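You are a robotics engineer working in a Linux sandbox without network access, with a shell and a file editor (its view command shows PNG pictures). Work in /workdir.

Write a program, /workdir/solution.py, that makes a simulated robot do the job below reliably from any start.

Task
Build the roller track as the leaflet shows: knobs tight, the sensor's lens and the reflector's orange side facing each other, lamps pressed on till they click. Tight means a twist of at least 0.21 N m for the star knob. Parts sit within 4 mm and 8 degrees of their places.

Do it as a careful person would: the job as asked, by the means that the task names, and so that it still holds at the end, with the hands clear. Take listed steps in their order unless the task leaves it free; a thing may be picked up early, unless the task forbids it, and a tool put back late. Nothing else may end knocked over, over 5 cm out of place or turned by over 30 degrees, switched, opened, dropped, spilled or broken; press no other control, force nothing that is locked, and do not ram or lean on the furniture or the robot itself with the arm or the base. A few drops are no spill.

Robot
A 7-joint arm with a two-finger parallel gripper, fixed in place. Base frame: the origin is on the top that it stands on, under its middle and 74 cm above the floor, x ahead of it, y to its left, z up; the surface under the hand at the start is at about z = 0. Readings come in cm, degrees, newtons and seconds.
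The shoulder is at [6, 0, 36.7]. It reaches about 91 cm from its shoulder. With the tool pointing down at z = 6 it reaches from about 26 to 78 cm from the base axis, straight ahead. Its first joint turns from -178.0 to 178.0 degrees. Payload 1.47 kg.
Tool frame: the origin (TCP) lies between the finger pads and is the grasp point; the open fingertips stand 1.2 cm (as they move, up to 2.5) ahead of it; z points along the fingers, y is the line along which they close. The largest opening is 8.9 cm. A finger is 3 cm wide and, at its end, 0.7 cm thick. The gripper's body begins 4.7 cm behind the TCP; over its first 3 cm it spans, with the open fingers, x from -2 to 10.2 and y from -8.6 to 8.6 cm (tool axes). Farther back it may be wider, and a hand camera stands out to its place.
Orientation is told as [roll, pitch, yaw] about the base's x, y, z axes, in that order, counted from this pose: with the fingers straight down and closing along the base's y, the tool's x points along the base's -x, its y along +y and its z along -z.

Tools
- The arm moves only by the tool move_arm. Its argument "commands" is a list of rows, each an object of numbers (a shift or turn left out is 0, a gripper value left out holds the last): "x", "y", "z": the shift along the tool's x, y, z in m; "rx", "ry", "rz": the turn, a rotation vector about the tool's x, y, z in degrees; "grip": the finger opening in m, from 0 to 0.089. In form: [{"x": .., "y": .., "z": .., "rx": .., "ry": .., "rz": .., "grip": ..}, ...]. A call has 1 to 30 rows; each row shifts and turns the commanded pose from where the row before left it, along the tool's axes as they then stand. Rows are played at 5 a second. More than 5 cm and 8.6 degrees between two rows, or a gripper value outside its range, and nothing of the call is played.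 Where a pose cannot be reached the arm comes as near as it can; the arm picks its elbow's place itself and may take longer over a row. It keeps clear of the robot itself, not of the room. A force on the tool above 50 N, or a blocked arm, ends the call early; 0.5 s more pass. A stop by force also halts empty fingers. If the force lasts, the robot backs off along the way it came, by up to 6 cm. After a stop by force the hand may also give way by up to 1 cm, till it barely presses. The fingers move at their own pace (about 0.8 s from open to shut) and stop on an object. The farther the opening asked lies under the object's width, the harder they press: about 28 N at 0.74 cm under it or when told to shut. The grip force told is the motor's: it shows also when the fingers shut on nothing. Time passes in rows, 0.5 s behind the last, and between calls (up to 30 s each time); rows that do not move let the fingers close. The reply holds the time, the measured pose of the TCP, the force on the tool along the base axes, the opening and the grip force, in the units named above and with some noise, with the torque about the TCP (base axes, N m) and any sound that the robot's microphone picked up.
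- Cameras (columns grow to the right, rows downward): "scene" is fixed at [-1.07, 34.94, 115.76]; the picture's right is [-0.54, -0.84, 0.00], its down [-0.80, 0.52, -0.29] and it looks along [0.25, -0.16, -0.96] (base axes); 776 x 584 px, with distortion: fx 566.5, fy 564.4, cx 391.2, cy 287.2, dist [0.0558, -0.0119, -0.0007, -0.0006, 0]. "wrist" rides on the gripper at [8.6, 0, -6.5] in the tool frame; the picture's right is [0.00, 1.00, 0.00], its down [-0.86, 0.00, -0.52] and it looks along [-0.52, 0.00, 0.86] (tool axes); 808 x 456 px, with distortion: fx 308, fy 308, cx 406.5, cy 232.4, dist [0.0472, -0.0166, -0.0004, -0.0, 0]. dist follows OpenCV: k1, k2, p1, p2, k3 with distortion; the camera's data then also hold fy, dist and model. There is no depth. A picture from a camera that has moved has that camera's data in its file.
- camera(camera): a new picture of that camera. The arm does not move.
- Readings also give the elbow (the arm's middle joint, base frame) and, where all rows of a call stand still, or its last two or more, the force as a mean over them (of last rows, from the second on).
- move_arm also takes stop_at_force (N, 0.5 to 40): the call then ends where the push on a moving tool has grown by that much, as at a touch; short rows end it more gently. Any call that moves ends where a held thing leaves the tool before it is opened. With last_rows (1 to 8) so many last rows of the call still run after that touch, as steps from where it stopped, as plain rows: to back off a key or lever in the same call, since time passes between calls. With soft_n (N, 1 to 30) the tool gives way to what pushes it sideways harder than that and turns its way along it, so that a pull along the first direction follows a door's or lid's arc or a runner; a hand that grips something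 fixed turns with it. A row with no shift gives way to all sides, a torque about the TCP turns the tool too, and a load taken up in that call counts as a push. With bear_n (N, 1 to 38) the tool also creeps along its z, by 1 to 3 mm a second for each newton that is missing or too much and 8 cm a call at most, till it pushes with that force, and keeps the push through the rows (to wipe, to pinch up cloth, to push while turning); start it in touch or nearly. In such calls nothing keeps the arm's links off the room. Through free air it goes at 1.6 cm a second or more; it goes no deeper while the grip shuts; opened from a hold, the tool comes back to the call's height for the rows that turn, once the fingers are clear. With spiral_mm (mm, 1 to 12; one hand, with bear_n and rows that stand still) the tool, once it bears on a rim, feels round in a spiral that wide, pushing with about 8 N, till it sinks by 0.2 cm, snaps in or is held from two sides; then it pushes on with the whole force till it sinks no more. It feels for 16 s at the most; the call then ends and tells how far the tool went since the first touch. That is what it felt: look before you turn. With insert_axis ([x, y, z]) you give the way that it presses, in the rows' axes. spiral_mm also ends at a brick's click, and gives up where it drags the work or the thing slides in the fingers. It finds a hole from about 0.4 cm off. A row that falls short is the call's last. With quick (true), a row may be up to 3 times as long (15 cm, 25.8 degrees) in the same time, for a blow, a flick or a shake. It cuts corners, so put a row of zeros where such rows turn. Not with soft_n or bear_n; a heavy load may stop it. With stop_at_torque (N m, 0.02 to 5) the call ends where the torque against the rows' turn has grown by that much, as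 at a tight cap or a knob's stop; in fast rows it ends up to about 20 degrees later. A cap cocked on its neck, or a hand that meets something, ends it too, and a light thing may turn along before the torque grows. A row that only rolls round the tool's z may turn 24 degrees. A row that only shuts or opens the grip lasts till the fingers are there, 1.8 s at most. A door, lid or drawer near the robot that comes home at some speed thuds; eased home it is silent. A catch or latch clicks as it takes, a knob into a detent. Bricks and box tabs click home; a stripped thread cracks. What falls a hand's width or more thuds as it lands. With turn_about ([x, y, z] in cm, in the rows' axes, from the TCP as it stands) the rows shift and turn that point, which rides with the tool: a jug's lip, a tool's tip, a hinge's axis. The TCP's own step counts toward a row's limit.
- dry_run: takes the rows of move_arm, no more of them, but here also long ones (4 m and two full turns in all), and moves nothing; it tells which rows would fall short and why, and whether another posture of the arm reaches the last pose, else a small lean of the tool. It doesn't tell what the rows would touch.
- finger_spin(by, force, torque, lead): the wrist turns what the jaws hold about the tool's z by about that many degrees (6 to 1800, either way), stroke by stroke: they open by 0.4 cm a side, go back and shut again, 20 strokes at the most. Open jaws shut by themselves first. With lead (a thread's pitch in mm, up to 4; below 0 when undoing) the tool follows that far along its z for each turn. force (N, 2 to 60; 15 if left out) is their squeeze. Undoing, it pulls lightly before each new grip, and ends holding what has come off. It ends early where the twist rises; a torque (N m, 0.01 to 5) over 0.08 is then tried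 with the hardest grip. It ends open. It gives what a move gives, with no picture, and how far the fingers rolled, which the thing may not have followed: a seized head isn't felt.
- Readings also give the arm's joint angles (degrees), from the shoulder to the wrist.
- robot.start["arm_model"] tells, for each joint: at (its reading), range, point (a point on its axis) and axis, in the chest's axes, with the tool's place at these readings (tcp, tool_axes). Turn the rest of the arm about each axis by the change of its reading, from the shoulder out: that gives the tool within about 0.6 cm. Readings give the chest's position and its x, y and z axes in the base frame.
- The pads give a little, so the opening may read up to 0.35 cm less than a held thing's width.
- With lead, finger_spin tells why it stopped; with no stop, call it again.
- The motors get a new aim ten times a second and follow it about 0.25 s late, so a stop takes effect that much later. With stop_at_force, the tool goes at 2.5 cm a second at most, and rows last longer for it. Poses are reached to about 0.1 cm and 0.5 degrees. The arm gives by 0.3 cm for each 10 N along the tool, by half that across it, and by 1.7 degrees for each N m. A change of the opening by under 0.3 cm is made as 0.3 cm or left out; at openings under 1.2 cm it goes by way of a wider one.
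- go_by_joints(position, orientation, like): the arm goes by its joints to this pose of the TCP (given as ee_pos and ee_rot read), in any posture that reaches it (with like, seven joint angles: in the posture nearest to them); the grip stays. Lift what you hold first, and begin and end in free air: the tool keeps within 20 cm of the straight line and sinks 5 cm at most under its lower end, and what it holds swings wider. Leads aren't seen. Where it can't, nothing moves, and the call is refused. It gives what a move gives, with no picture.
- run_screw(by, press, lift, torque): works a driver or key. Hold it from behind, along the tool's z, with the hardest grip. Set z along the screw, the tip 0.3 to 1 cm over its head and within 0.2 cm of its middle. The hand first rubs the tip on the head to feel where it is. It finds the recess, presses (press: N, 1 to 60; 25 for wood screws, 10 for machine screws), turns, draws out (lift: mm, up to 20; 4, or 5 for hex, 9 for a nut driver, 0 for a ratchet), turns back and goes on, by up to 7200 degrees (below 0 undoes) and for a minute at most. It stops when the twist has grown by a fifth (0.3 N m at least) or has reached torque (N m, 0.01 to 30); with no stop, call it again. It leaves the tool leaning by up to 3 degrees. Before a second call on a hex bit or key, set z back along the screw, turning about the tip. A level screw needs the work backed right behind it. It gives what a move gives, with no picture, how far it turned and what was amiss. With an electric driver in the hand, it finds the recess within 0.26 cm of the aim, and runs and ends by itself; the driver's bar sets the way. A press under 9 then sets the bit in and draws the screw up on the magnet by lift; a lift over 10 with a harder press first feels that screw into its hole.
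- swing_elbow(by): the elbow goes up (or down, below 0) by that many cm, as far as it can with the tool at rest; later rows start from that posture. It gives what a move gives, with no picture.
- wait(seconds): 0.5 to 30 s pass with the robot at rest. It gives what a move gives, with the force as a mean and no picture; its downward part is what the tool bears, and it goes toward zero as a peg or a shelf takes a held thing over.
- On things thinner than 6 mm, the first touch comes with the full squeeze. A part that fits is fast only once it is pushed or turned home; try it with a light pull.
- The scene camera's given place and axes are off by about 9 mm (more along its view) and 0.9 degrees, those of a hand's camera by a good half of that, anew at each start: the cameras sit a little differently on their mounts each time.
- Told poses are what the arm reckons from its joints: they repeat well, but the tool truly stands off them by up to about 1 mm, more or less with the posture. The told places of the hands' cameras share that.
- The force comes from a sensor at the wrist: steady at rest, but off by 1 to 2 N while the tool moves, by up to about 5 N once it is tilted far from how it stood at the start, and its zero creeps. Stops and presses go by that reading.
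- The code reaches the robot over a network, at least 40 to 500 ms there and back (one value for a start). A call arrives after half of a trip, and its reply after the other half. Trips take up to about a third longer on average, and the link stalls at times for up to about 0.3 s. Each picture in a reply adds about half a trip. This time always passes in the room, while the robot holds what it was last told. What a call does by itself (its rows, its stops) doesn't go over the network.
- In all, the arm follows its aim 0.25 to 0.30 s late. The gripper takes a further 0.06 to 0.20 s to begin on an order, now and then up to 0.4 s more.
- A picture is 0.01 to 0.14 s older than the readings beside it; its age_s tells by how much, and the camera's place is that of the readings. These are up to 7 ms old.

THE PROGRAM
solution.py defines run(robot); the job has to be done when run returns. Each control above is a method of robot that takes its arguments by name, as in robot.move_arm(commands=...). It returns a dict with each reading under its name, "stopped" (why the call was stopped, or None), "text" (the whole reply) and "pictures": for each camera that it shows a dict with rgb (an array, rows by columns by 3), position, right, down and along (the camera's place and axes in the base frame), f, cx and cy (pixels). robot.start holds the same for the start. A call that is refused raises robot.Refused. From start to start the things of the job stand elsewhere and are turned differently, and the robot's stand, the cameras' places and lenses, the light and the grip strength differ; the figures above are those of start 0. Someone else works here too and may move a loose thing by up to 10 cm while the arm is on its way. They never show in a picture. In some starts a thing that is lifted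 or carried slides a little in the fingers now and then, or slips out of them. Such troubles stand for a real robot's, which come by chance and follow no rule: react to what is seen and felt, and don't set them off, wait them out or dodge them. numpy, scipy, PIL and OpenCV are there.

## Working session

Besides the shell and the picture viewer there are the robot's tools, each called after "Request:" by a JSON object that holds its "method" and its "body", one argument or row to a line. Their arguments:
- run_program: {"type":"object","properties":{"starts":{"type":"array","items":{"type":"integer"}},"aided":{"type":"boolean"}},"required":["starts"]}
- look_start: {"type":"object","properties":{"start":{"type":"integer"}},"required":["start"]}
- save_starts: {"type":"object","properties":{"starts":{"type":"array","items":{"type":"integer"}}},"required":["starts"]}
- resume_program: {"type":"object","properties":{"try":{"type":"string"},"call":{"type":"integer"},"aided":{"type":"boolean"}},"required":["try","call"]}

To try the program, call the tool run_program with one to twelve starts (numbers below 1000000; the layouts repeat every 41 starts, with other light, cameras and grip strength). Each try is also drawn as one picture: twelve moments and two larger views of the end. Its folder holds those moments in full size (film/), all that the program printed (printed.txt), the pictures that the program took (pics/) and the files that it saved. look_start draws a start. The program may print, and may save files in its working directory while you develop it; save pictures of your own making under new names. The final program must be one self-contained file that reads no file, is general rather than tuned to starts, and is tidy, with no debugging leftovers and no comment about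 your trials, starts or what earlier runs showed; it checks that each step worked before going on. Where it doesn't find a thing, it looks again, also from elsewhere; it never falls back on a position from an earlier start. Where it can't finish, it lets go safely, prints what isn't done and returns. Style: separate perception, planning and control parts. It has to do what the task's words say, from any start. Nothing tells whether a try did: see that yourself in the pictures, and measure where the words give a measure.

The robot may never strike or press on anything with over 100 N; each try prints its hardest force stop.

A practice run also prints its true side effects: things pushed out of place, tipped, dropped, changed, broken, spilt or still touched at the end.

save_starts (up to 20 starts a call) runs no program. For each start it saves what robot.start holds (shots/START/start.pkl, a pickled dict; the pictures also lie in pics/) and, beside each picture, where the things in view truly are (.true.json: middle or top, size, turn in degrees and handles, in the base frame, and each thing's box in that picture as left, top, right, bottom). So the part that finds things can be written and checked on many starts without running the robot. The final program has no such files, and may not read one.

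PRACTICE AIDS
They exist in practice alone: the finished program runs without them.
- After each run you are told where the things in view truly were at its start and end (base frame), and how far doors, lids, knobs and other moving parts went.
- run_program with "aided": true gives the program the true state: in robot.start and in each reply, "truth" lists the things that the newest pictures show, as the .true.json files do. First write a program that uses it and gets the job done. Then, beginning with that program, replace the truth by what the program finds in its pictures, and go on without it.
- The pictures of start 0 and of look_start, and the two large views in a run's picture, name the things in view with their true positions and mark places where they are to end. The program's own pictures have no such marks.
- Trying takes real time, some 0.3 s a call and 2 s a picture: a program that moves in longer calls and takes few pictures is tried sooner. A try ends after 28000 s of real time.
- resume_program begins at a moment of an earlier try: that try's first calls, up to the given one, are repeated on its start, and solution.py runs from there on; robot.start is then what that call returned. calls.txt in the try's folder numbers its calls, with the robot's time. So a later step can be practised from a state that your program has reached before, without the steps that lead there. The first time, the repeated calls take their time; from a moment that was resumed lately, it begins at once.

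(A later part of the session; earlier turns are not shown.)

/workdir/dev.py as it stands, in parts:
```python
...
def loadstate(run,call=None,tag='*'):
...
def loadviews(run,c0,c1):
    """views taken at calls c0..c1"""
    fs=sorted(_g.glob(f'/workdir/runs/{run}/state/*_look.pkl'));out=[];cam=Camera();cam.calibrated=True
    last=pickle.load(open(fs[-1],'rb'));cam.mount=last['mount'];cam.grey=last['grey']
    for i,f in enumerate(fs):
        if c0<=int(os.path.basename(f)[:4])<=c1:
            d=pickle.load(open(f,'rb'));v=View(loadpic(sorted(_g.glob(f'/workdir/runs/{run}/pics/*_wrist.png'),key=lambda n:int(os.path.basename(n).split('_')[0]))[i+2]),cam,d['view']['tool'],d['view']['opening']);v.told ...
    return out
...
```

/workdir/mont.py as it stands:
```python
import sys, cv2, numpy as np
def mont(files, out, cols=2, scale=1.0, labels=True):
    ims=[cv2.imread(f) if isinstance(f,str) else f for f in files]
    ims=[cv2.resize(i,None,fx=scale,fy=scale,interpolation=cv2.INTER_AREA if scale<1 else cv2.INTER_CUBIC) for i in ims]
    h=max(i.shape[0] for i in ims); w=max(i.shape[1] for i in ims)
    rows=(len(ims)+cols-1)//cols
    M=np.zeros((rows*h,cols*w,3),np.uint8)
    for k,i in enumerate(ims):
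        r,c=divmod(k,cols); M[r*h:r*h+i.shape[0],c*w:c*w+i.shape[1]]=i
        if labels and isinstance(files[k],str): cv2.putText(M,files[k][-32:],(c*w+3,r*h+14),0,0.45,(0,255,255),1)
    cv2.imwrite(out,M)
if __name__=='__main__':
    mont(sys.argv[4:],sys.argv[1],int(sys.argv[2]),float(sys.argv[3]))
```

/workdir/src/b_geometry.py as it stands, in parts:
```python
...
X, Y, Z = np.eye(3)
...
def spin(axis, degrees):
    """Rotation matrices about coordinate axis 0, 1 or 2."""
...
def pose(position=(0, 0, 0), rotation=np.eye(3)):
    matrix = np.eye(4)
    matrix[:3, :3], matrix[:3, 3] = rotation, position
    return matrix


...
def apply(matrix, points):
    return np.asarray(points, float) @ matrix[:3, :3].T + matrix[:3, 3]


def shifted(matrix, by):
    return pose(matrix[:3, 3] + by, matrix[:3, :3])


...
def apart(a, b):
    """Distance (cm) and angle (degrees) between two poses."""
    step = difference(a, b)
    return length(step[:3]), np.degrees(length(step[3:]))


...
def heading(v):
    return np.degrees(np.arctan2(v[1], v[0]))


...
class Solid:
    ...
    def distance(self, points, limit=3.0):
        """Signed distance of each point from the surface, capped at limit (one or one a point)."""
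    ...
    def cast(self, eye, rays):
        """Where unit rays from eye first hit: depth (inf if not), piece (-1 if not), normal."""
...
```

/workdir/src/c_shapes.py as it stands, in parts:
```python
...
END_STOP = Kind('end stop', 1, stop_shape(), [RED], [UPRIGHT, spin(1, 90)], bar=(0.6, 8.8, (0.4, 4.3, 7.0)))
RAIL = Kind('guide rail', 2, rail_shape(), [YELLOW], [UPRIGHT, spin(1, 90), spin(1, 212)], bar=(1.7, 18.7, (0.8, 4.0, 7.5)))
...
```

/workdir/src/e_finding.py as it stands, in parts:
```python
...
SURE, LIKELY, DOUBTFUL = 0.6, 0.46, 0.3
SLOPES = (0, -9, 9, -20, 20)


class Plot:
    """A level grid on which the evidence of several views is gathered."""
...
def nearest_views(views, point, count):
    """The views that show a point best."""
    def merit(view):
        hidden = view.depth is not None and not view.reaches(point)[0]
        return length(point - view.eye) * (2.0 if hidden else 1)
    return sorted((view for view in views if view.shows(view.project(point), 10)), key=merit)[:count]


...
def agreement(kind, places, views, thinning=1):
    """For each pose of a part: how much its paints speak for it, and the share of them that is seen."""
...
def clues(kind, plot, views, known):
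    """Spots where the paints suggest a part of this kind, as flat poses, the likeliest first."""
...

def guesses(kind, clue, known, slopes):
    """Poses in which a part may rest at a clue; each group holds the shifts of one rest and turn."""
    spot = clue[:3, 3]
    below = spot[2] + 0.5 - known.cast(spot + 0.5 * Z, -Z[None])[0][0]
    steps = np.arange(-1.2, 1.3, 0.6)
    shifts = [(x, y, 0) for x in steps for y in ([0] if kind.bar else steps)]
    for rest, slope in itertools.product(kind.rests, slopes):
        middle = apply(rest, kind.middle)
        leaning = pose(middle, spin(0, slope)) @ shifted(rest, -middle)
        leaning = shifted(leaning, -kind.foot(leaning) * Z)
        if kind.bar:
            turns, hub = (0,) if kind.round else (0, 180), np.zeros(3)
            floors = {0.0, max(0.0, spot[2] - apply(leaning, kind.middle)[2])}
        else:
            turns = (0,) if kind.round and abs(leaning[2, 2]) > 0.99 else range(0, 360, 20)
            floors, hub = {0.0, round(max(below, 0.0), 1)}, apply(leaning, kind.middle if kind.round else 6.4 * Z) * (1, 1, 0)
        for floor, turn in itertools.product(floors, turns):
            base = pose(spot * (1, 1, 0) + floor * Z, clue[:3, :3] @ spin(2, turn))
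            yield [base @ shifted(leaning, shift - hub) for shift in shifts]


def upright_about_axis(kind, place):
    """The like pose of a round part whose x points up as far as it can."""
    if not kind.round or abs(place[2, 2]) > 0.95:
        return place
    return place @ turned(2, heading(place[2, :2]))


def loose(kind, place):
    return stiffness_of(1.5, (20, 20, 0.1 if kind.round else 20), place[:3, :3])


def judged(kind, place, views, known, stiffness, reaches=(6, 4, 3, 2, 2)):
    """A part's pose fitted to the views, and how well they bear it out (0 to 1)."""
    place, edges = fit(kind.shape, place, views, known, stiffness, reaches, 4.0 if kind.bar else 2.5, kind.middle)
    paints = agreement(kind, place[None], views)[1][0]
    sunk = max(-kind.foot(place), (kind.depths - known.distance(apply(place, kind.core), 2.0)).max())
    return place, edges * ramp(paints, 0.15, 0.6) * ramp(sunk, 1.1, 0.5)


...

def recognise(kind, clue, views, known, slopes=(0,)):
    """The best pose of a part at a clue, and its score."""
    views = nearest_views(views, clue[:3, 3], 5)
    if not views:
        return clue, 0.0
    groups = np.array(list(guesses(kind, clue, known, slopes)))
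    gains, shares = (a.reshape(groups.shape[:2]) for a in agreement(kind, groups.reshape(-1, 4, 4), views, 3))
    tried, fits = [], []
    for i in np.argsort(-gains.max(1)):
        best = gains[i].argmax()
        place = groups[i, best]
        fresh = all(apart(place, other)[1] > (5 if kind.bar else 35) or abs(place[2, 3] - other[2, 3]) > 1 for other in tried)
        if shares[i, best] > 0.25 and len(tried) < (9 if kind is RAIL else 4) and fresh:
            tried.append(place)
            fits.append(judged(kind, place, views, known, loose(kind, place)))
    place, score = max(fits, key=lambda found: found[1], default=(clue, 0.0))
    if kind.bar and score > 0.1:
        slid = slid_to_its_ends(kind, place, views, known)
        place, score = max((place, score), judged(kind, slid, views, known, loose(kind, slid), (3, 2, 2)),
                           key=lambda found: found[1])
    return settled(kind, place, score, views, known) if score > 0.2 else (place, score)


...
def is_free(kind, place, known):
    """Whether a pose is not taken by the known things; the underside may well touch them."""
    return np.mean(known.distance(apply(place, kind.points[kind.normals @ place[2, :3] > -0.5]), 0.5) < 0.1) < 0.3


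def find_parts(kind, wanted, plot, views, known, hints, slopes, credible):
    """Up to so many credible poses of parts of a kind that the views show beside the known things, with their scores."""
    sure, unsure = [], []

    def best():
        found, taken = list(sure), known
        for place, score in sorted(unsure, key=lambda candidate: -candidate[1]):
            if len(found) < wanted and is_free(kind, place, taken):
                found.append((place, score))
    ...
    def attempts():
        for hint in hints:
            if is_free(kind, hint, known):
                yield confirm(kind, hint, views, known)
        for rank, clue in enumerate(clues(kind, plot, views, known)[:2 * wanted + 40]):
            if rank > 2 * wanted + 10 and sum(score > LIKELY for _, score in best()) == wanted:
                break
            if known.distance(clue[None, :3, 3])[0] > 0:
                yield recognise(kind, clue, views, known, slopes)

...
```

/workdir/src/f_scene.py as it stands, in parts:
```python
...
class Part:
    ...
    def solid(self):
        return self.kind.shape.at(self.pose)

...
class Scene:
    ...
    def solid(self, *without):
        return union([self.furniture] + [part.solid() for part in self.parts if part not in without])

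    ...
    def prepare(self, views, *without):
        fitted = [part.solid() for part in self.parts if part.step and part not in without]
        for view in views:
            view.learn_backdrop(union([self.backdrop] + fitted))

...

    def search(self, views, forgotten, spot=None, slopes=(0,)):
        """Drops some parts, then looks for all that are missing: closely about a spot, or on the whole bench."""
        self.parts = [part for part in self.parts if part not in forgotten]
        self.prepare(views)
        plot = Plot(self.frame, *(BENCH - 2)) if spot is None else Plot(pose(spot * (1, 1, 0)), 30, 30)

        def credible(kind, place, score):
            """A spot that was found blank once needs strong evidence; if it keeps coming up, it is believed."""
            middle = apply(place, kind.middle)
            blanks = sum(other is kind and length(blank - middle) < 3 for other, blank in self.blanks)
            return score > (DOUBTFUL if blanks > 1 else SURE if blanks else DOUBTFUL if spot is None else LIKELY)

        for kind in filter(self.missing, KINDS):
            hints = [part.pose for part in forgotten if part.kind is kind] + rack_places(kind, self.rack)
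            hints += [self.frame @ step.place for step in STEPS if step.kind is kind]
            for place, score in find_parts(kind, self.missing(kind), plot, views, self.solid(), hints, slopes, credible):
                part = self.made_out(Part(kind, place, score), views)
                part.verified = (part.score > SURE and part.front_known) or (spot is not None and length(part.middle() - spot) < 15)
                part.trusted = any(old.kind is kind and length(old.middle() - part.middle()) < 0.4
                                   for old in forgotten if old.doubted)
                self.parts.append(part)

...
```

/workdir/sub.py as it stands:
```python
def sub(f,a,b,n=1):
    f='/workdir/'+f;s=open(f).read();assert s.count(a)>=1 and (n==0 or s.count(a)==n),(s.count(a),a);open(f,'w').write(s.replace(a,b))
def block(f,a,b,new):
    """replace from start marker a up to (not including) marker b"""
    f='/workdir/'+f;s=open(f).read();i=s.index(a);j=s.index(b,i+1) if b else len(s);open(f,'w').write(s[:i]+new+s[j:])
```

```bash
cd /workdir; cat > /tmp/e8.py <<'EOF'
import sys; sys.path.insert(0,'/workdir')
from sub import *
block('src/e_finding.py','def guesses(kind, clue, known, slopes):','def upright_about_axis','''def resting_guesses(kind, clue, views, known):
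    """Poses in which a part may rest level at a clue: the best shift of each rest and turn."""
    spot, groups = clue[:3, 3], []
    below = spot[2] + 0.5 - known.cast(spot + 0.5 * Z, -Z[None])[0][0]
    steps = np.arange(-1.2, 1.3, 0.6)
    shifts = [(x, y, 0) for x in steps for y in ([0] if kind.bar else steps)]
    for rest in kind.rests:
        if kind.bar:
            turns, hub = (0,) if kind.round else (0, 180), np.zeros(3)
            floors = {0.0, max(0.0, spot[2] - apply(rest, kind.middle)[2])}
        else:
            turns = (0,) if kind.round and abs(rest[2, 2]) > 0.99 else range(0, 360, 20)
            floors, hub = {0.0, round(max(below, 0.0), 1)}, apply(rest, kind.middle if kind.round else 6.4 * Z) * (1, 1, 0)
        for floor, turn in itertools.product(floors, turns):
            base = pose(spot * (1, 1, 0) + floor * Z, clue[:3, :3] @ spin(2, turn))
            groups.append([base @ shifted(rest, shift - hub) for shift in shifts])
    groups = np.array(groups)
    gains = agreement(kind, groups.reshape(-1, 4, 4), views, 3)[0].reshape(groups.shape[:2])
    return groups[np.arange(len(groups)), gains.argmax(1)]


def tumbled_guesses(kind, clue, views, known):
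    """Poses in any attitude at a clue, bred in separate families from random ones by how well they suit the views."""
    chance, families, brood, extent = np.random.default_rng(0), 12, 90, kind.size.max()
    count, thinning = families * brood, len(kind.points) // 100 + 1
    turns = Rotation.from_quat(chance.normal(size=(count, 4)))
    if kind.bar:
        rolls = np.c_[chance.normal(0, 12, count), chance.uniform(0, 360, count), 180 * chance.integers(2, size=count)]
        turns = Rotation.from_matrix(clue[:3, :3] @ spin(0, rolls[:, 0]) @ spin(2, rolls[:, 2]) @ spin(1, rolls[:, 1])
                                     @ kind.rests[0][:3, :3])
    middles = clue[:3, 3] + chance.normal(0, 0.5 + extent / 20, (count, 3))
    for spread in (1.0, 0.7, 0.5, 0.35, 0.25, 0.15, 0.1, 0.0):
        places = np.tile(np.eye(4), (count, 1, 1))
        places[:, :3, :3], places[:, :3, 3] = turns.as_matrix(), middles - turns.apply(kind.middle)
        points = places[:, None, :3, 3] + kind.points[::3 * thinning] @ np.swapaxes(places[:, :3, :3], 1, 2)
        sunk = np.maximum(-np.minimum(known.distance(points, 0.1), points[..., 2]), 0).sum(1)
        merit = agreement(kind, places, views, thinning)[0] - 3 * sunk
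        best = merit.reshape(families, brood).argmax(1) + brood * np.arange(families)
        parents, noise = np.repeat(best, brood), spread * chance.normal(size=(count, 6)) * chance.random((count, 1)) * 2
        noise[::brood] = 0
        middles = middles[parents] + noise[:, :3] * (0.4 + extent / 25)
        turns = turns[parents] * Rotation.from_rotvec(noise[:, 3:] * np.minimum(2.4 / np.sqrt(kind.size @ (1 - np.eye(3)) ** 2), 0.5) / 2)
    return places[best]


''')
block('src/e_finding.py','def recognise(kind, clue, views, known, slopes=(0,)):','    place, score = max(fits','''def recognise(kind, clue, views, known, guesses):
    """The best pose of a part at a clue, and its score."""
    views = nearest_views(views, clue[:3, 3], 5)
    if not views:
        return clue, 0.0
    places = guesses(kind, clue, views, known)
    gains, shares = agreement(kind, places, views, 3)
    tried, fits = [], []
    for i in np.argsort(-gains):
        place = places[i]
        fresh = all(apart(place, other)[1] > (5 if kind.bar else 35) or abs(place[2, 3] - other[2, 3]) > 1 for other in tried)
        if shares[i] > 0.25 and len(tried) < (9 if kind is RAIL else 4) and fresh:
            tried.append(place)
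            fits.append(judged(kind, place, views, known, loose(kind, place)))
''')
sub('src/e_finding.py','hints, slopes, credible','hints, guesses, credible')
sub('src/e_finding.py','yield recognise(kind, clue, views, known, slopes)','yield recognise(kind, clue, views, known, guesses)')
sub('src/e_finding.py','SLOPES = (0, -9, 9, -20, 20)\n','')
sub('src/f_scene.py','spot=None, slopes=(0,)):','spot=None, guesses=resting_guesses):')
sub('src/f_scene.py','hints, slopes, credible','hints, guesses, credible')
sub('src/m_job.py','SLOPES','tumbled_guesses',0)
EOF
python3 /tmp/e8.py; cat > v/dbg7.py <<'EOF'
from dev import *
d,sc=loadstate('031_start28',430,'advance')
for c0,c1 in ((416,430),(431,459)):
    V=loadviews('031_start28',c0,c1);sc.prepare(V);known=sc.solid();P=np.array([32.9,-9.5,6.5])
    plot=Plot(pose(P*(1,1,0)),30,30);cl=clues(END_STOP,plot,V,known);print(len(V),len(cl))
    for c in cl[:5]:
        for g in (resting_guesses,tumbled_guesses):
            t=time.time();pl,s=recognise(END_STOP,c,V,known,g);print(c[:3,3],round(heading(c[:3,1])),known.distance(c[None,:3,3])[0].round(1),g.__name__[:4],pl[:3,3],pl[:3,1],pl[:3,2],round(s,2),is_free(END_STOP,pl,known),round(time.time()-t,1))
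EOF
./py v/dbg7.py
```

```text
5 27
[32.4 -7.   0.4] 180 0.1 rest [32.39 -6.79  3.37] [ 1.    0.   -0.01] [ 0.01 -0.05  1.  ] 0.08 False 0.5
[32.4 -7.   0.4] 180 0.1 tumb [34.45 -5.74  2.75] [-0.96 -0.24  0.15] [-0.28  0.84 -0.47] 0.13 True 1.7
[40.4  4.   4.3] 90 -0.0 rest [40.4  4.   4.3] [0. 1. 0.] [0. 0. 1.] 0.0 False 0.0
[40.4  4.   4.3] 90 -0.0 tumb [40.47  1.    3.4 ] [ 0.22  0.97 -0.04] [ 0.96 -0.23 -0.15] 0.03 True 0.8
[32.4  8.   0.4] 180 0.1 rest [32.35  7.81  0.05] [ 1.    0.01 -0.  ] [ 0.01 -1.   -0.05] 0.0 True 0.2
[32.4  8.   0.4] 180 0.1 tumb [32.64  7.46  0.41] [-1.   -0.02  0.02] [-0.02  1.    0.03] 0.0 True 0.8
[31.9 -6.5  4.3] 180 0.2 rest [32.06 -7.89  4.53] [-1.   -0.01  0.02] [0.02 0.04 1.  ] 0.04 True 0.9
[31.9 -6.5  4.3] 180 0.2 tumb [32.92 -9.55  6.56] [-0.93 -0.   -0.37] [-0.37  0.01  0.93] 0.74 True 2.0
[22.4 -1.5  0.4] 90 0.1 rest [22.4 -1.5  0.4] [0. 1. 0.] [0. 0. 1.] 0.0 True 0.0
[22.4 -1.5  0.4] 90 0.1 tumb [23.72 -0.    1.55] [-0.11  0.99  0.01] [-0.95 -0.1  -0.28] 0.02 True 0.9
12 27
[32.4 -7.   0.4] 180 0.1 rest [32.39 -6.54  3.55] [-1.   -0.03 -0.05] [-0.05 -0.03  1.  ] 0.02 False 0.3
[32.4 -7.   0.4] 180 0.1 tumb [32.98 -9.51  6.55] [-0.93 -0.   -0.37] [-0.37  0.01  0.93] 0.55 True 1.5
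[40.4  4.   4.3] 90 -0.0 rest [40.4  4.   4.3] [0. 1. 0.] [0. 0. 1.] 0.0 False 0.0
[40.4  4.   4.3] 90 -0.0 tumb [40.4  4.   4.3] [0. 1. 0.] [0. 0. 1.] 0.0 False 0.5
[31.9 -6.5  4.3] 180 0.2 rest [31.9 -6.6  3.5] [1.   0.02 0.04] [-0.04 -0.02  1.  ] 0.04 False 0.6
[31.9 -6.5  4.3] 180 0.2 tumb [32.43 -9.82  6.8 ] [0.97 0.14 0.18] [ 0.18 -0.04 -0.98] 0.24 True 1.4
[32.4  8.   0.4] 180 0.1 rest [32.4  8.   0.4] [-1.  0.  0.] [0. 0. 1.] 0.0 True 0.0
[32.4  8.   0.4] 180 0.1 tumb [32.4  8.   0.4] [-1.  0.  0.] [0. 0. 1.] 0.0 True 0.5
[22.4 -1.5  0.4] 90 0.1 rest [22.4 -1.5  0.4] [0. 1. 0.] [0. 0. 1.] 0.0 True 0.0
[22.4 -1.5  0.4] 90 0.1 tumb [27.84 -0.54  2.63] [-0.03  1.   -0.03] [-0.97 -0.03 -0.25] 0.01 True 0.7
```

```bash
cd /workdir && ls && wc -l src/*.py && nproc
```

```text
__pycache__
ba.py
build.py
data
dev.py
ex.py
geo0.py
he0.npy
hooks.py
kin.py
m0.py
m1.py
mont.py
pfit.py
pics
poses0.pkl
probes
py
rect.py
runs
shots
solution.py
src
start0
sub.py
t.py
v
xp.py
    17 src/a_head.py
   256 src/b_geometry.py
   207 src/c_shapes.py
   294 src/d_vision.py
   322 src/e_finding.py
   168 src/f_scene.py
   163 src/g_kinematics.py
   170 src/h_routes.py
   351 src/i_grips.py
    93 src/k_arm.py
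   403 src/m_job.py
  2444 total
2
```

```bash
cd /workdir && cat src/m_job.py
```

```text
# ======================================================================================
# Control: looking, taking, fitting
# ======================================================================================

UNSEEN = union([box((-45, 45), (-70, 70), (0, 14), PLAIN), box((24, 60), (-90, 90), (0, 28), PLAIN), WALL])


class Worker:
    """Carries out looks and moves, and checks each of them."""

    def __init__(self, robot):
        self.arm = Arm(robot)
        self.scene = self.planner = None
        self.held = self.grip = None
        self.way_out = []
        self.fixed = set()

    def travel(self, goal, obstacles=None):
        """Goes to a posture on a free route, with whatever the hand holds."""
        arm = self.arm
        room = Room(self.scene.obstacles(self.held) if obstacles is None else obstacles)
        load = apply(inverse(self.grip.tool), self.held.kind.points[::3]) if self.held else NO_POINTS
        shunned = []
        for attempt in range(5):
            corners = room.route(arm.joints, goal, arm.opening, load, shunned)
            if corners is None:
                break
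            bend = (2.5 if self.held else 6.0) / (1 + attempt)
            stops = [stop for a, b in zip([arm.joints] + corners, corners) for stop in hops(a, b, bend)]
            missed = next((stop for stop in stops if not self.hop(stop, room, load)), None)
            if missed is None:
                return
            shunned.append((arm.joints + missed) / 2)
        raise Setback('the arm did not get through')

    def travel_to(self, station, joints):
        """Goes to where the work at a station begins; a station that is not reached is shunned from then on."""
        try:
            self.travel(joints)
        except Setback:
            if not self.has_lost_hold():
                self.planner.failures.append(station.tool)
            raise

    def hop(self, joints, room, load):
        """Goes to a posture by the joints, else by rows if these stay in free room; tells whether it arrived."""
        arm, tool = self.arm, tool_at(joints)
        arrived = arm.jump(tool, joints)
        self.check_hold()
        passed = None if arrived else slide(arm.joints, [tool])
        if passed is not None and np.abs(passed[-1] - joints).max() < 45 and room.leeway(passed, arm.opening, load)[0].min() > 1:
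            arrived = arm.follow([tool], 2.0, stop_at_force=15)
            self.check_hold()
        return arrived

    def has_lost_hold(self):
        return self.held and self.arm.opening < 0.5 * self.grip.width

    def check_hold(self):
        if self.has_lost_hold():
            raise Setback(f'the {self.held.kind.name} slipped out of the fingers')

    def views_from(self, postures_, obstacles=None):
        views = []
        self.arm.grip(WIDE)
        for joints in postures_:
            with contextlib.suppress(Setback):
                self.travel(joints, obstacles)
                views.append(self.arm.look())
        return views

    def survey_views(self, frame, turn=0):
        return self.views_from([posture(tool)[0] for tool in survey_poses(frame, turn)], UNSEEN.at(frame) + PEDESTAL)

    def views_of(self, spot, turn=0):
        room = Room(self.scene.obstacles())
        return self.views_from(viewing_postures(spot, self.arm.seat, room, self.arm.joints, turn))

    def get_bearings(self, start_pictures):
        """Finds the frame, learns how the hand's camera sits, and takes stock of the bench."""
        overhead = View(start_pictures['scene'], Camera())
        overhead.camera.balance([overhead.rgb])
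        frame, score = spot_frame([overhead])
        frame = frame if score > 0.2 else flat_pose(35, 0, 0)
        for attempt in range(4):
            views = self.survey_views(frame, 7 * attempt)
            self.arm.camera.balance([view.rgb for view in views])
            rough, (frame, _) = frame, spot_frame(views)
            if apart(rough, frame)[1] < 15:
                views += self.views_from(calibration_poses(frame), UNSEEN.at(frame) + PEDESTAL)
                frame, score = calibrate(frame, views, self.arm.camera)
                if score > 0.5:
                    self.scene = Scene(frame)
                    self.planner = Planner(self.scene)
                    return self.take_stock(views)
        raise Setback('the frame was not found')

    def take_stock(self, views):
        """Finds the furniture and all loose parts anew; looks closer at those that are in doubt."""
        scene = self.scene
        scene.find_furniture(views)
        scene.search(views, scene.loose())
        for _ in range(12):
            part = next((part for part in scene.loose() if not part.verified), None)
            if part is None:
                break
            self.look_again([part], part.middle(), older=views)
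            if scene.missing(part.kind):
                scene.blanks.append((part.kind, part.middle()))
                scene.search(views, [])

    def look_again(self, parts, spot, older=(), turn=0):
        """Looks about a spot from several sides, to find some parts anew and any that are missing."""
        scene, views = self.scene, self.views_of(spot, turn)
        parts = parts + scene.displaced(views)
        scene.search(views + list(older), parts, spot)
        if any(scene.missing(part.kind) for part in parts) and not older:
            scene.search(views, [], spot, tumbled_guesses)

    def withdraw(self):
        """Leads the hand out of a tight place on the way that was planned for that."""
        way, self.way_out = self.way_out, []
        if way:
            self.arm.follow(way, 0.8, stop_at_force=20 if self.held else 10)

    def approach(self, move):
        """Brings the open fingers about a part, checking by sight on the way; gives the correction to the plan."""
        arm, scene, part = self.arm, self.scene, move.part
        arm.grip(move.pick.opening)
        self.travel_to(move.pick, move.pick.empty_joints)
        planned, view = part.pose, arm.look()
        scene.prepare([view])
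        part.pose, score = scene.refitted(part, view)
        far, turn = apart(planned @ pose(part.kind.middle), part.pose @ pose(part.kind.middle))
        strays = scene.strays(view, part)
        if not part.trusted and (score < 0.35 or far > 0.6 or turn > 8):
            part.pose, strays = planned, strays + [part]
        for stray in strays:
            stray.doubted = True
        if strays:
            raise Setback(f'the {strays[0].kind.name} is not where it was', strays)
        correction = part.pose @ inverse(planned)
        way = [correction @ tool for tool in move.pick.empty]
        self.way_out = way[1:]
        if not arm.follow(way[::-1], 0.6, stop_at_force=10):
            self.planner.failures.append(move.pick.tool)
            raise Setback(f'the fingers did not get to the {part.kind.name}', [part])
        return correction

    def grasp(self, move):
        arm, part, grip = self.arm, move.part, move.grip
        correction = self.approach(move)
        arm.grip(0)
        if not grip.width - max(0.2, 0.15 * grip.width) < arm.opening < grip.width + 0.3:
            self.planner.failures.append(move.pick.tool)
            arm.grip(move.pick.opening)
            raise Setback(f'the fingers did not close on the {part.kind.name}', [part])
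        self.held, self.grip = part, grip
        return correction

    def take(self, move):
        arm, correction = self.arm, self.grasp(move)
        lifted = arm.follow([correction @ tool for tool in move.pick.loaded[1:]], 0.6, stop_at_force=15)
        self.check_hold()
        if not lifted:
            self.planner.failures.append(move.pick.tool)
            arm.follow([correction @ move.pick.tool], 0.3, stop_at_force=8)
            self.let_go(move.pick.opening)
            raise Setback(f'the {move.part.kind.name} is caught', [move.part])
        self.way_out = []

    def shove(self, move):
        """Pushes a part along the bench with the shut fingers, and finds it anew."""
        arm, part, correction = self.arm, move.part, self.approach(move)
        end = correction @ move.pick.loaded[1]
        if not arm.follow([end], 0.3, stop_at_force=9):
            self.planner.failures.append(move.pick.tool)
        self.way_out = [shifted(correction @ tool, arm.aim[:3, 3] - end[:3, 3]) for tool in move.pick.loaded[2:]]
        self.withdraw()
        part.pose = correction @ move.place
        self.look_again([part], part.middle())

    def let_go(self, opening):
        part, self.held = self.held, None
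        part.pose, part.doubted, part.trusted = self.arm.tool @ inverse(self.grip.tool), False, False
        self.arm.grip(opening)

    def sight(self):
        """Looks at the part in the fingers and corrects the grip; gives the view."""
        view = self.arm.look()
        tool, score = self.scene.held_pose(self.held, self.grip, view)
        if score > 0.2:
            point = apply(tool @ inverse(self.grip.tool), self.grip.point)
            self.grip = self.grip._replace(tool=tool, point=point)
        return view

    def line_up(self, move):
        """Brings the held part just over its place, correcting by sight; gives the tool's pose for that place."""
        arm, scene, step, views = self.arm, self.scene, move.step, []
        for height in (HOVER - 3, (step.entry if step else 0) + 1.0, None):
            views.append(self.sight())
            place = move.drop.place
            if step:
                held = self.held.kind.shape.at(arm.tool @ inverse(self.grip.tool))
                place = scene.frame_near(step, views[-1:], held) @ inverse(scene.frame) @ place
            tool = place @ self.grip.tool
            there = arm.follow([shifted(tool, Z * (height or (step.entry if step else 0) + 0.8))], 0.6, stop_at_force=10)
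            self.check_hold()
            if not there:
                self.planner.failures.append(move.drop.tool)
                raise Setback(f'the {self.held.kind.name} did not get to its place')
        return tool

    def lower(self, tool):
        """Lowers the held part till it bears; gives how far it then is above its place."""
        self.arm.follow([shifted(tool, -0.5 * Z)], 0.15, stop_at_force=7)
        self.check_hold()
        return self.arm.tool[2, 3] - tool[2, 3]

    def fix(self, step, tool):
        """Lays, screws or clicks the held part into its place; tells whether it went in."""
        arm = self.arm
        arm.latched = False
        above = self.lower(tool)
        if step.fixing == 'screwed':
            if above > step.entry + 0.3:
                return False
            if any(arm.screw(1080, KNOB_TORQUE, KNOB_LEAD) for _ in range(4)):
                self.fixed.add(step)
            return True
        if above > 0.33:
            arm.feel(3 if step.fixing == 'clicked' else 4)
            self.check_hold()
        seated = arm.tool[2, 3] - tool[2, 3] < 0.33
        return self.click(step) if seated and step.fixing == 'clicked' else seated

    def click(self, step):
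        """Presses the held lamp home and listens for it. One that stays silent is eased off and pressed harder."""
        arm = self.arm
        for force in LAMP_PUSHES:
            arm.push(force)
            self.check_hold()
            if arm.latched:
                self.fixed.add(step)
                return True
            arm.push(2)
            arm.follow([shifted(arm.aim, 0.45 * Z)], 0.15)
        return False

    def deliver(self, move):
        """Carries the held part to the bench or into the track, lets go and checks by sight."""
        arm, step = self.arm, move.step
        self.travel_to(move.drop, move.drop.loaded_joints)
        for _ in range(3):
            self.way_out = move.drop.loaded[-1:]
            tool = self.line_up(move)
            if self.fix(step, tool) if step else self.lower(tool) < 0.6:
                return self.leave(move)
            self.way_out = [shifted(arm.aim, Z * (move.drop.loaded[-1][2, 3] - arm.aim[2, 3]))]
            self.withdraw()
            self.check_hold()
        self.planner.failures.append(move.drop.tool)
        raise Setback(f'the {move.part.kind.name} does not go in')

    def leave(self, move):
        arm, scene, part, step = self.arm, self.scene, move.part, move.step
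        self.let_go(move.drop.opening)
        self.way_out = [arm.aim @ inverse(move.drop.tool) @ tool for tool in move.drop.empty[1:]]
        self.withdraw()
        if step and step.fixing == 'clicked' and not arm.latched:
            self.fixed.discard(step)
        part.pose, view = move.drop.place, arm.look()
        scene.prepare([view])
        part.pose, score = scene.refitted(part, view)
        if score < 0.3 or (step and not self.is_done(step, part)):
            raise Setback(f'the {part.kind.name} does not sit as it should', [part])
        part.score, part.step, part.clear = max(score, SURE), step, True

    def is_done(self, step, part):
        return sits(step, part.pose, self.scene.frame) and (step.fixing == 'laid' or step in self.fixed)

    def set_down(self):
        """Gets rid of the held part: on the bare bench if it can be, else gently where the hand is."""
        part = self.held
        move = self.planner.set_down(part, self.grip)
        if move:
            with contextlib.suppress(Setback):
                return self.deliver(move)
        if self.held:
            start = self.arm.aim
            self.arm.follow([shifted(start, -start[2, 3] * Z)], 0.3, stop_at_force=7)
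            self.let_go(self.grip.width + 1.5)
            self.way_out = [shifted(self.arm.aim, HOVER * Z)]
        self.withdraw()
        raise Setback(f'the {part.kind.name} was left where the hand was', [part])


# ======================================================================================
# The job
# ======================================================================================

class Job:
    """Works through the leaflet; after a setback it looks again and goes on from what it sees."""

    def __init__(self, robot):
        self.worker = Worker(robot)
        self.start_pictures = robot.start['pictures']
        self.surveys = 0

    def open_steps(self):
        return [step for step in STEPS if not (self.worker.scene and self.worker.scene.fitted(step))]

    def survey(self):
        worker, self.surveys = self.worker, self.surveys + 1
        views = worker.survey_views(worker.scene.frame, (9, -6, 4, -10)[self.surveys % 4])
        worker.take_stock(views)
        worker.scene.search(views, [], None, tumbled_guesses)

    def advance(self, step):
        """Makes one move toward a step."""
        worker, scene, planner = self.worker, self.worker.scene, self.worker.planner
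        for part in scene.loose(step.kind):
            far, turn = misfit(step, part.pose, scene.frame)
            if worker.is_done(step, part):
                part.step = step
                return
            move = step.fixing != 'laid' and far < step.entry + 0.3 and turn < 8 and planner.regrip(part, step)
            if move:
                worker.grasp(move)
                worker.fix(step, worker.arm.aim)
                return worker.leave(move._replace(drop=move.drop._replace(place=scene.frame @ step.place)))
        move = planner.clearing_move() or planner.next_move(step)
        if move is None:
            return self.survey()
        if isinstance(move, Shove):
            return worker.shove(move)
        if not move.part.front_known:
            move.part.front_known = True
            return worker.look_again([move.part], move.part.middle(), turn=40)
        worker.take(move)
        worker.deliver(move)

    def recover(self, setback):
        worker, doubtful = self.worker, setback.doubtful
        spot = doubtful[0].middle() if doubtful else None
        if worker.has_lost_hold():
            doubtful, spot = [worker.held], worker.arm.tool[:3, 3] * (1, 1, 0) + 2 * Z
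            worker.let_go(worker.grip.width + 1.5)
            worker.scene.parts.remove(doubtful[0])
        worker.withdraw()
        if worker.held:
            worker.set_down()
        if doubtful:
            worker.look_again(doubtful, spot)
            if any(worker.scene.missing(part.kind) for part in doubtful):
                self.survey()

    def attempt(self, action, *arguments):
        """Runs an action, and recovers from it and from the recovery if need be."""
        for _ in range(4):
            try:
                return action(*arguments)
            except Setback as setback:
                print(f'Looking again: {setback}.')
                action, arguments = self.recover, (setback,)

    def build(self):
        self.worker.get_bearings(self.start_pictures)
        if any(map(self.worker.scene.missing, KINDS)):
            self.survey()
        tries = collections.Counter()
        while self.open_steps() and self.surveys < 8:
            step = self.open_steps()[0]
            tries[step] += 1
            if tries[step] > 20:
                break
            self.attempt(self.advance, step)
            if not self.open_steps():
                self.attempt(self.worker.look_again, [], apply(self.worker.scene.frame, (0, 0, 6)))

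    def finish(self):
        """Leaves the hand empty and clear of the work, and tells what is not done."""
        worker = self.worker
        with contextlib.suppress(Setback):
            worker.withdraw()
            if worker.held:
                worker.set_down()
        if worker.scene:
            with contextlib.suppress(Setback):
                worker.travel(calibration_poses(shifted(worker.scene.frame, 8 * Z))[1])
        left = self.open_steps()
        print('Not done: ' + ', '.join(step.name for step in left) + '.' if left else 'The roller track is built.')


def run(robot):
    job = Job(robot)
    try:
        job.build()
    except (Setback, robot.Refused) as trouble:
        print(f'Stopped: {trouble}.')
    job.finish()
```

```bash
cd /workdir && cat src/f_scene.py src/k_arm.py
```

```text
# ======================================================================================
# Perception: what is known to be where
# ======================================================================================

RESTING = stiffness_of((1, 1, 0.06), (1, 1, 10))


class Part:
    def __init__(self, kind, place, score):
        self.kind, self.pose, self.score = kind, place, score
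        self.step = None
        self.front_known = kind.mark is None
        self.verified = self.doubted = self.trusted = self.clear = False

    def solid(self):
        return self.kind.shape.at(self.pose)

    def middle(self):
        return apply(self.pose, self.kind.middle)


def facing(kind, place, views):
    """The pose turned about the stem so that the mark is where the views show it, and whether they leave no doubt."""
    front = (kind.paints == kind.mark) & (kind.normals[:, 0] > 0.9)
    options = [place @ turned(2, turn) for turn in range(0, 360, 90 if kind is SENSOR else 180)]
    votes = np.zeros(len(options))
    for (i, option), view in itertools.product(enumerate(options), views):
        points = apply(option, kind.points[front])
        weight, like = view.testimony(points, kind.mark)
        votes[i] += np.mean(weight * ramp(unit(view.eye - points) @ option[:3, 0], 0.1, 0.5) * (like - 0.35))
    second, first = np.sort(votes)[-2:]
    return options[votes.argmax()], first - second > 0.15


def misfit(step, place, frame):
    """How far (cm, degrees) a part's pose is from its place in the track."""
    kind, goal = step.kind, frame @ step.place
    far = length(apply(place, kind.middle) - apply(goal, kind.middle))
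    if kind.round:
        turn = angle_between(place[:3, 2], goal[:3, 2])
        return far, min(turn, 180 - turn) if kind.bar else turn
    return far, min(apart(place, goal @ turned(2, turn))[1] for turn in ((0, 180) if kind is END_STOP else (0,)))


def sits(step, place, frame):
    far, turn = misfit(step, place, frame)
    return far < 0.35 and turn < 6


class Scene:
    """The frame, the furniture and the parts, as the pictures have shown them."""

    def __init__(self, frame):
        self.frame = frame
        self.backdrop = self.furniture = FRAME.at(frame) + PEDESTAL
        self.rack = None
        self.parts = []
        self.blanks = []

    def solid(self, *without):
        return union([self.furniture] + [part.solid() for part in self.parts if part not in without])

    def obstacles(self, *without):
        return self.solid(*without) + WALL.at(self.frame)

    def loose(self, kind=None):
        return [part for part in self.parts if part.step is None and kind in (None, part.kind)]

    def fitted(self, step):
        return next((part for part in self.parts if part.step is step), None)

    def missing(self, kind):
        return kind.count - sum(part.kind is kind for part in self.parts)

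    def prepare(self, views, *without):
        fitted = [part.solid() for part in self.parts if part.step and part not in without]
        for view in views:
            view.learn_backdrop(union([self.backdrop] + fitted))

    def find_furniture(self, views):
        self.backdrop = union([FRAME.at(self.frame), PEDESTAL, LEAFLET.at(find_leaflet(self.frame, views))])
        self.prepare(views)
        plot = Plot(self.frame, *(BENCH - 2))
        wood = plot.evidence(views, WOOD, 1.0)
        laden = ndimage.grey_closing(np.maximum(wood, plot.evidence(views, ORANGE, 1.8)), 9)
        self.rack = find_holder(RACK, 18, 9.45, laden, plot, views, self.backdrop, END_STOP)
        wood *= RACK.at(self.rack).distance(plot.points(0.5)) > 2
        board = find_holder(BOARD, 15, 5.5, wood, plot, views, self.backdrop)
        self.furniture = union([self.backdrop, RACK.at(self.rack), BOARD.at(board)])

    def search(self, views, forgotten, spot=None, guesses=resting_guesses):
        """Drops some parts, then looks for all that are missing: closely about a spot, or on the whole bench."""
        self.parts = [part for part in self.parts if part not in forgotten]
        self.prepare(views)
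        plot = Plot(self.frame, *(BENCH - 2)) if spot is None else Plot(pose(spot * (1, 1, 0)), 30, 30)

        def credible(kind, place, score):
            """A spot that was found blank once needs strong evidence; if it keeps coming up, it is believed."""
            middle = apply(place, kind.middle)
            blanks = sum(other is kind and length(blank - middle) < 3 for other, blank in self.blanks)
            return score > (DOUBTFUL if blanks > 1 else SURE if blanks else DOUBTFUL if spot is None else LIKELY)

        for kind in filter(self.missing, KINDS):
            hints = [part.pose for part in forgotten if part.kind is kind] + rack_places(kind, self.rack)
            hints += [self.frame @ step.place for step in STEPS if step.kind is kind]
            for place, score in find_parts(kind, self.missing(kind), plot, views, self.solid(), hints, guesses, credible):
                part = self.made_out(Part(kind, place, score), views)
                part.verified = (part.score > SURE and part.front_known) or (spot is not None and length(part.middle() - spot) < 15)
                part.trusted = any(old.kind is kind and length(old.middle() - part.middle()) < 0.4
                                   for old in forgotten if old.doubted)
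                self.parts.append(part)

    def displaced(self, views):
        """The fitted parts that the views do not show in their places."""
        found = []
        for part in self.parts:
            good = [view for view in views if part.step and self.exposure(part, view) > 0.4]
            if len(good) > 1:
                self.prepare(good, part)
                place, score = judged(part.kind, part.pose, good, self.solid(part), loose(part.kind, part.pose), (4, 3, 2))
                if score < 0.2 or not sits(part.step, place, self.frame):
                    found.append(part)
        return found

    def made_out(self, part, views):
        """Settles which way a newly found part faces."""
        if part.kind.mark is not None:
            place, part.front_known = facing(part.kind, part.pose, views)
            part.pose, part.score = judged(part.kind, place, nearest_views(views, part.middle(), 5), self.solid(part),
                                           RESTING, (3, 2, 2))
        return part

    def exposure(self, part, view):
        """The share of a part's near side that a view can show."""
        points = apply(part.pose, part.kind.points)
        points = points[((view.eye - points) * (part.kind.normals @ part.pose[:3, :3].T)).sum(1) > 0][::2]
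        depth = (self.solid(part) + view.fingers()).cast(view.eye, unit(points - view.eye))[0]
        return np.mean(view.shows(view.project(points)) & (depth > length(points - view.eye) - 0.3))

    def refitted(self, part, view):
        """A resting part's pose and score by one close view."""
        fits = [judged(part.kind, part.pose, [view], self.solid(part), RESTING, reaches)
                for reaches in ((4, 3, 2, 2), (12, 8, 5, 3, 2, 2))]
        return fits[0] if fits[0][1] > fits[1][1] - 0.05 else fits[1]

    def strays(self, view, target):
        """The loose parts about a target that a view does not show where they were."""
        near = [part for part in self.loose() if part is not target and not part.trusted
                and part.solid().distance(target.middle()[None], 20)[0] < 16 and self.exposure(part, view) > 0.6]
        return [part for part in near if self.refitted(part, view)[1] < 0.2]

    def held_pose(self, part, grip, view):
        """Where a view shows the part in the fingers: the tool's pose in the part's axes, and a score."""
        start = view.tool @ inverse(grip.tool)
        stiffness = stiffness_of((0.6, 0.04, 0.4), (0.7, 8, 0.7), view.tool[:3, :3])
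        fits = [fit(part.kind.shape, start, [view], self.solid(part), stiffness, reaches, 4.0, grip.point)
                for reaches in ((5, 3, 2, 2), (28, 18, 12, 8, 5, 3, 2, 2))]
        place, score = fits[0] if fits[0][1] > fits[1][1] - 0.05 else fits[1]
        return inverse(place) @ view.tool, score

    def frame_near(self, step, views, held):
        """The frame's pose as close views have it about a step's place; this takes out the arm's own error."""
        others = union([part.solid() for part in self.parts if part.step] + [held])
        place, score = fit(FRAME, self.frame, views, others, stiffness_of((0.15, 0.15, 0.05), (0.1, 0.1, 0.15)),
                           (5, 3, 2, 2), 4.0, step.place[:3, 3])
        return place if score > 0.2 else self.frame


# ======================================================================================
# Control: the arm, its fingers and its camera
# ======================================================================================

class Setback(Exception):
    """Something did not go as planned; the job looks again at the parts in doubt and goes on from what it sees."""

    def __init__(self, what, doubtful=()):
        super().__init__(what)
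        self.doubtful = list(doubtful)


class Arm:
    def __init__(self, robot):
        self.robot = robot
        self.camera = Camera()
        self.latched = False
        self.take(robot.start)
        self.seat = inverse(self.tool) @ View(self.picture(), self.camera).told

    def take(self, reply, aim=None):
        """Keeps a reply's readings. Rows count from the commanded pose, which aim keeps track of."""
        self.reply = reply
        self.tool = pose(reply['ee_pos'], Rotation.from_euler('xyz', reply['ee_rot'], degrees=True).as_matrix() @ DOWN)
        self.joints = np.array(reply['joint angles'], float)
        self.force = np.array(reply['wrist_force'], float)
        self.opening = reply['width']
        self.stopped = reply['stopped']
        for sound in re.findall('snap|click|pop', ' '.join(re.findall(r'heard:.*', reply['text']))):
            self.latched = sound != 'pop'
        far, turn = (np.inf, np.inf) if aim is None or self.stopped else apart(aim, self.tool)
        self.aim = nudged(aim, 0.2 * difference(aim, self.tool)) if far < 0.3 and turn < 1.2 else self.tool

    def rows(self, poses):
        rows = []
        for before, after in zip([self.aim] + poses, poses):
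            step = inverse(before) @ after
            values = np.r_[step[:3, 3] / 100, Rotation.from_matrix(step[:3, :3]).as_rotvec(degrees=True)]
            rows.append(dict(zip(('x', 'y', 'z', 'rx', 'ry', 'rz'), values.tolist())))
        return rows

    def follow(self, path, pace=4.5, **options):
        """Moves straight from pose to pose, pace cm a row at most; tells whether it arrived."""
        poses = []
        for before, after in zip([self.aim] + path, path):
            poses += between(before, after, pace, 8.0)
        for first in range(0, len(poses), 30):
            batch = poses[first:first + 30]
            far, turn = apart(self.aim, batch[0])
            if far > 4.95 or turn > 8.5:
                return False
            self.take(self.robot.move_arm(commands=self.rows(batch), **options), batch[-1])
            if self.stopped:
                return False
        far, turn = apart(self.tool, path[-1])
        return far < 0.5 and turn < 2.5

    def jump(self, tool, joints):
        """Goes by the joints to a pose; tells whether it arrived."""
        angles = Rotation.from_matrix(tool[:3, :3] @ DOWN).as_euler('xyz', degrees=True)
        try:
            self.take(self.robot.go_by_joints(position=tool[:3, 3].tolist(), orientation=angles.tolist(),
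                                              like=joints.tolist()), tool)
        except self.robot.Refused:
            return False
        return not self.stopped and apart(self.tool, tool)[0] < 1.0

    def grip(self, opening):
        self.take(self.robot.move_arm(commands=[{'grip': float(np.clip(opening, 0, WIDE)) / 100}]), self.aim)

    def picture(self):
        return self.robot.camera(camera='wrist')['pictures']['wrist']

    def look(self):
        view = View(self.picture(), self.camera, opening=self.opening)
        view.tool = view.told @ inverse(self.seat)
        return view

    def feel(self, spiral):
        """Bears down lightly and feels round for the way in."""
        down = (-self.aim[2, :3]).tolist()
        self.take(self.robot.move_arm(commands=[{}, {}], bear_n=10, spiral_mm=spiral, insert_axis=down))

    def push(self, force):
        """Pushes along the fingers with a force, giving way to the sides."""
        self.take(self.robot.move_arm(commands=[{}] * 10, bear_n=force, soft_n=3))

    def screw(self, by, torque, lead):
        """Turns what the fingers hold; tells whether the torque was reached."""
        self.take(self.robot.finger_spin(by=by, force=20, torque=torque, lead=lead))
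        return 'rose to the torque' in self.reply['text']
```

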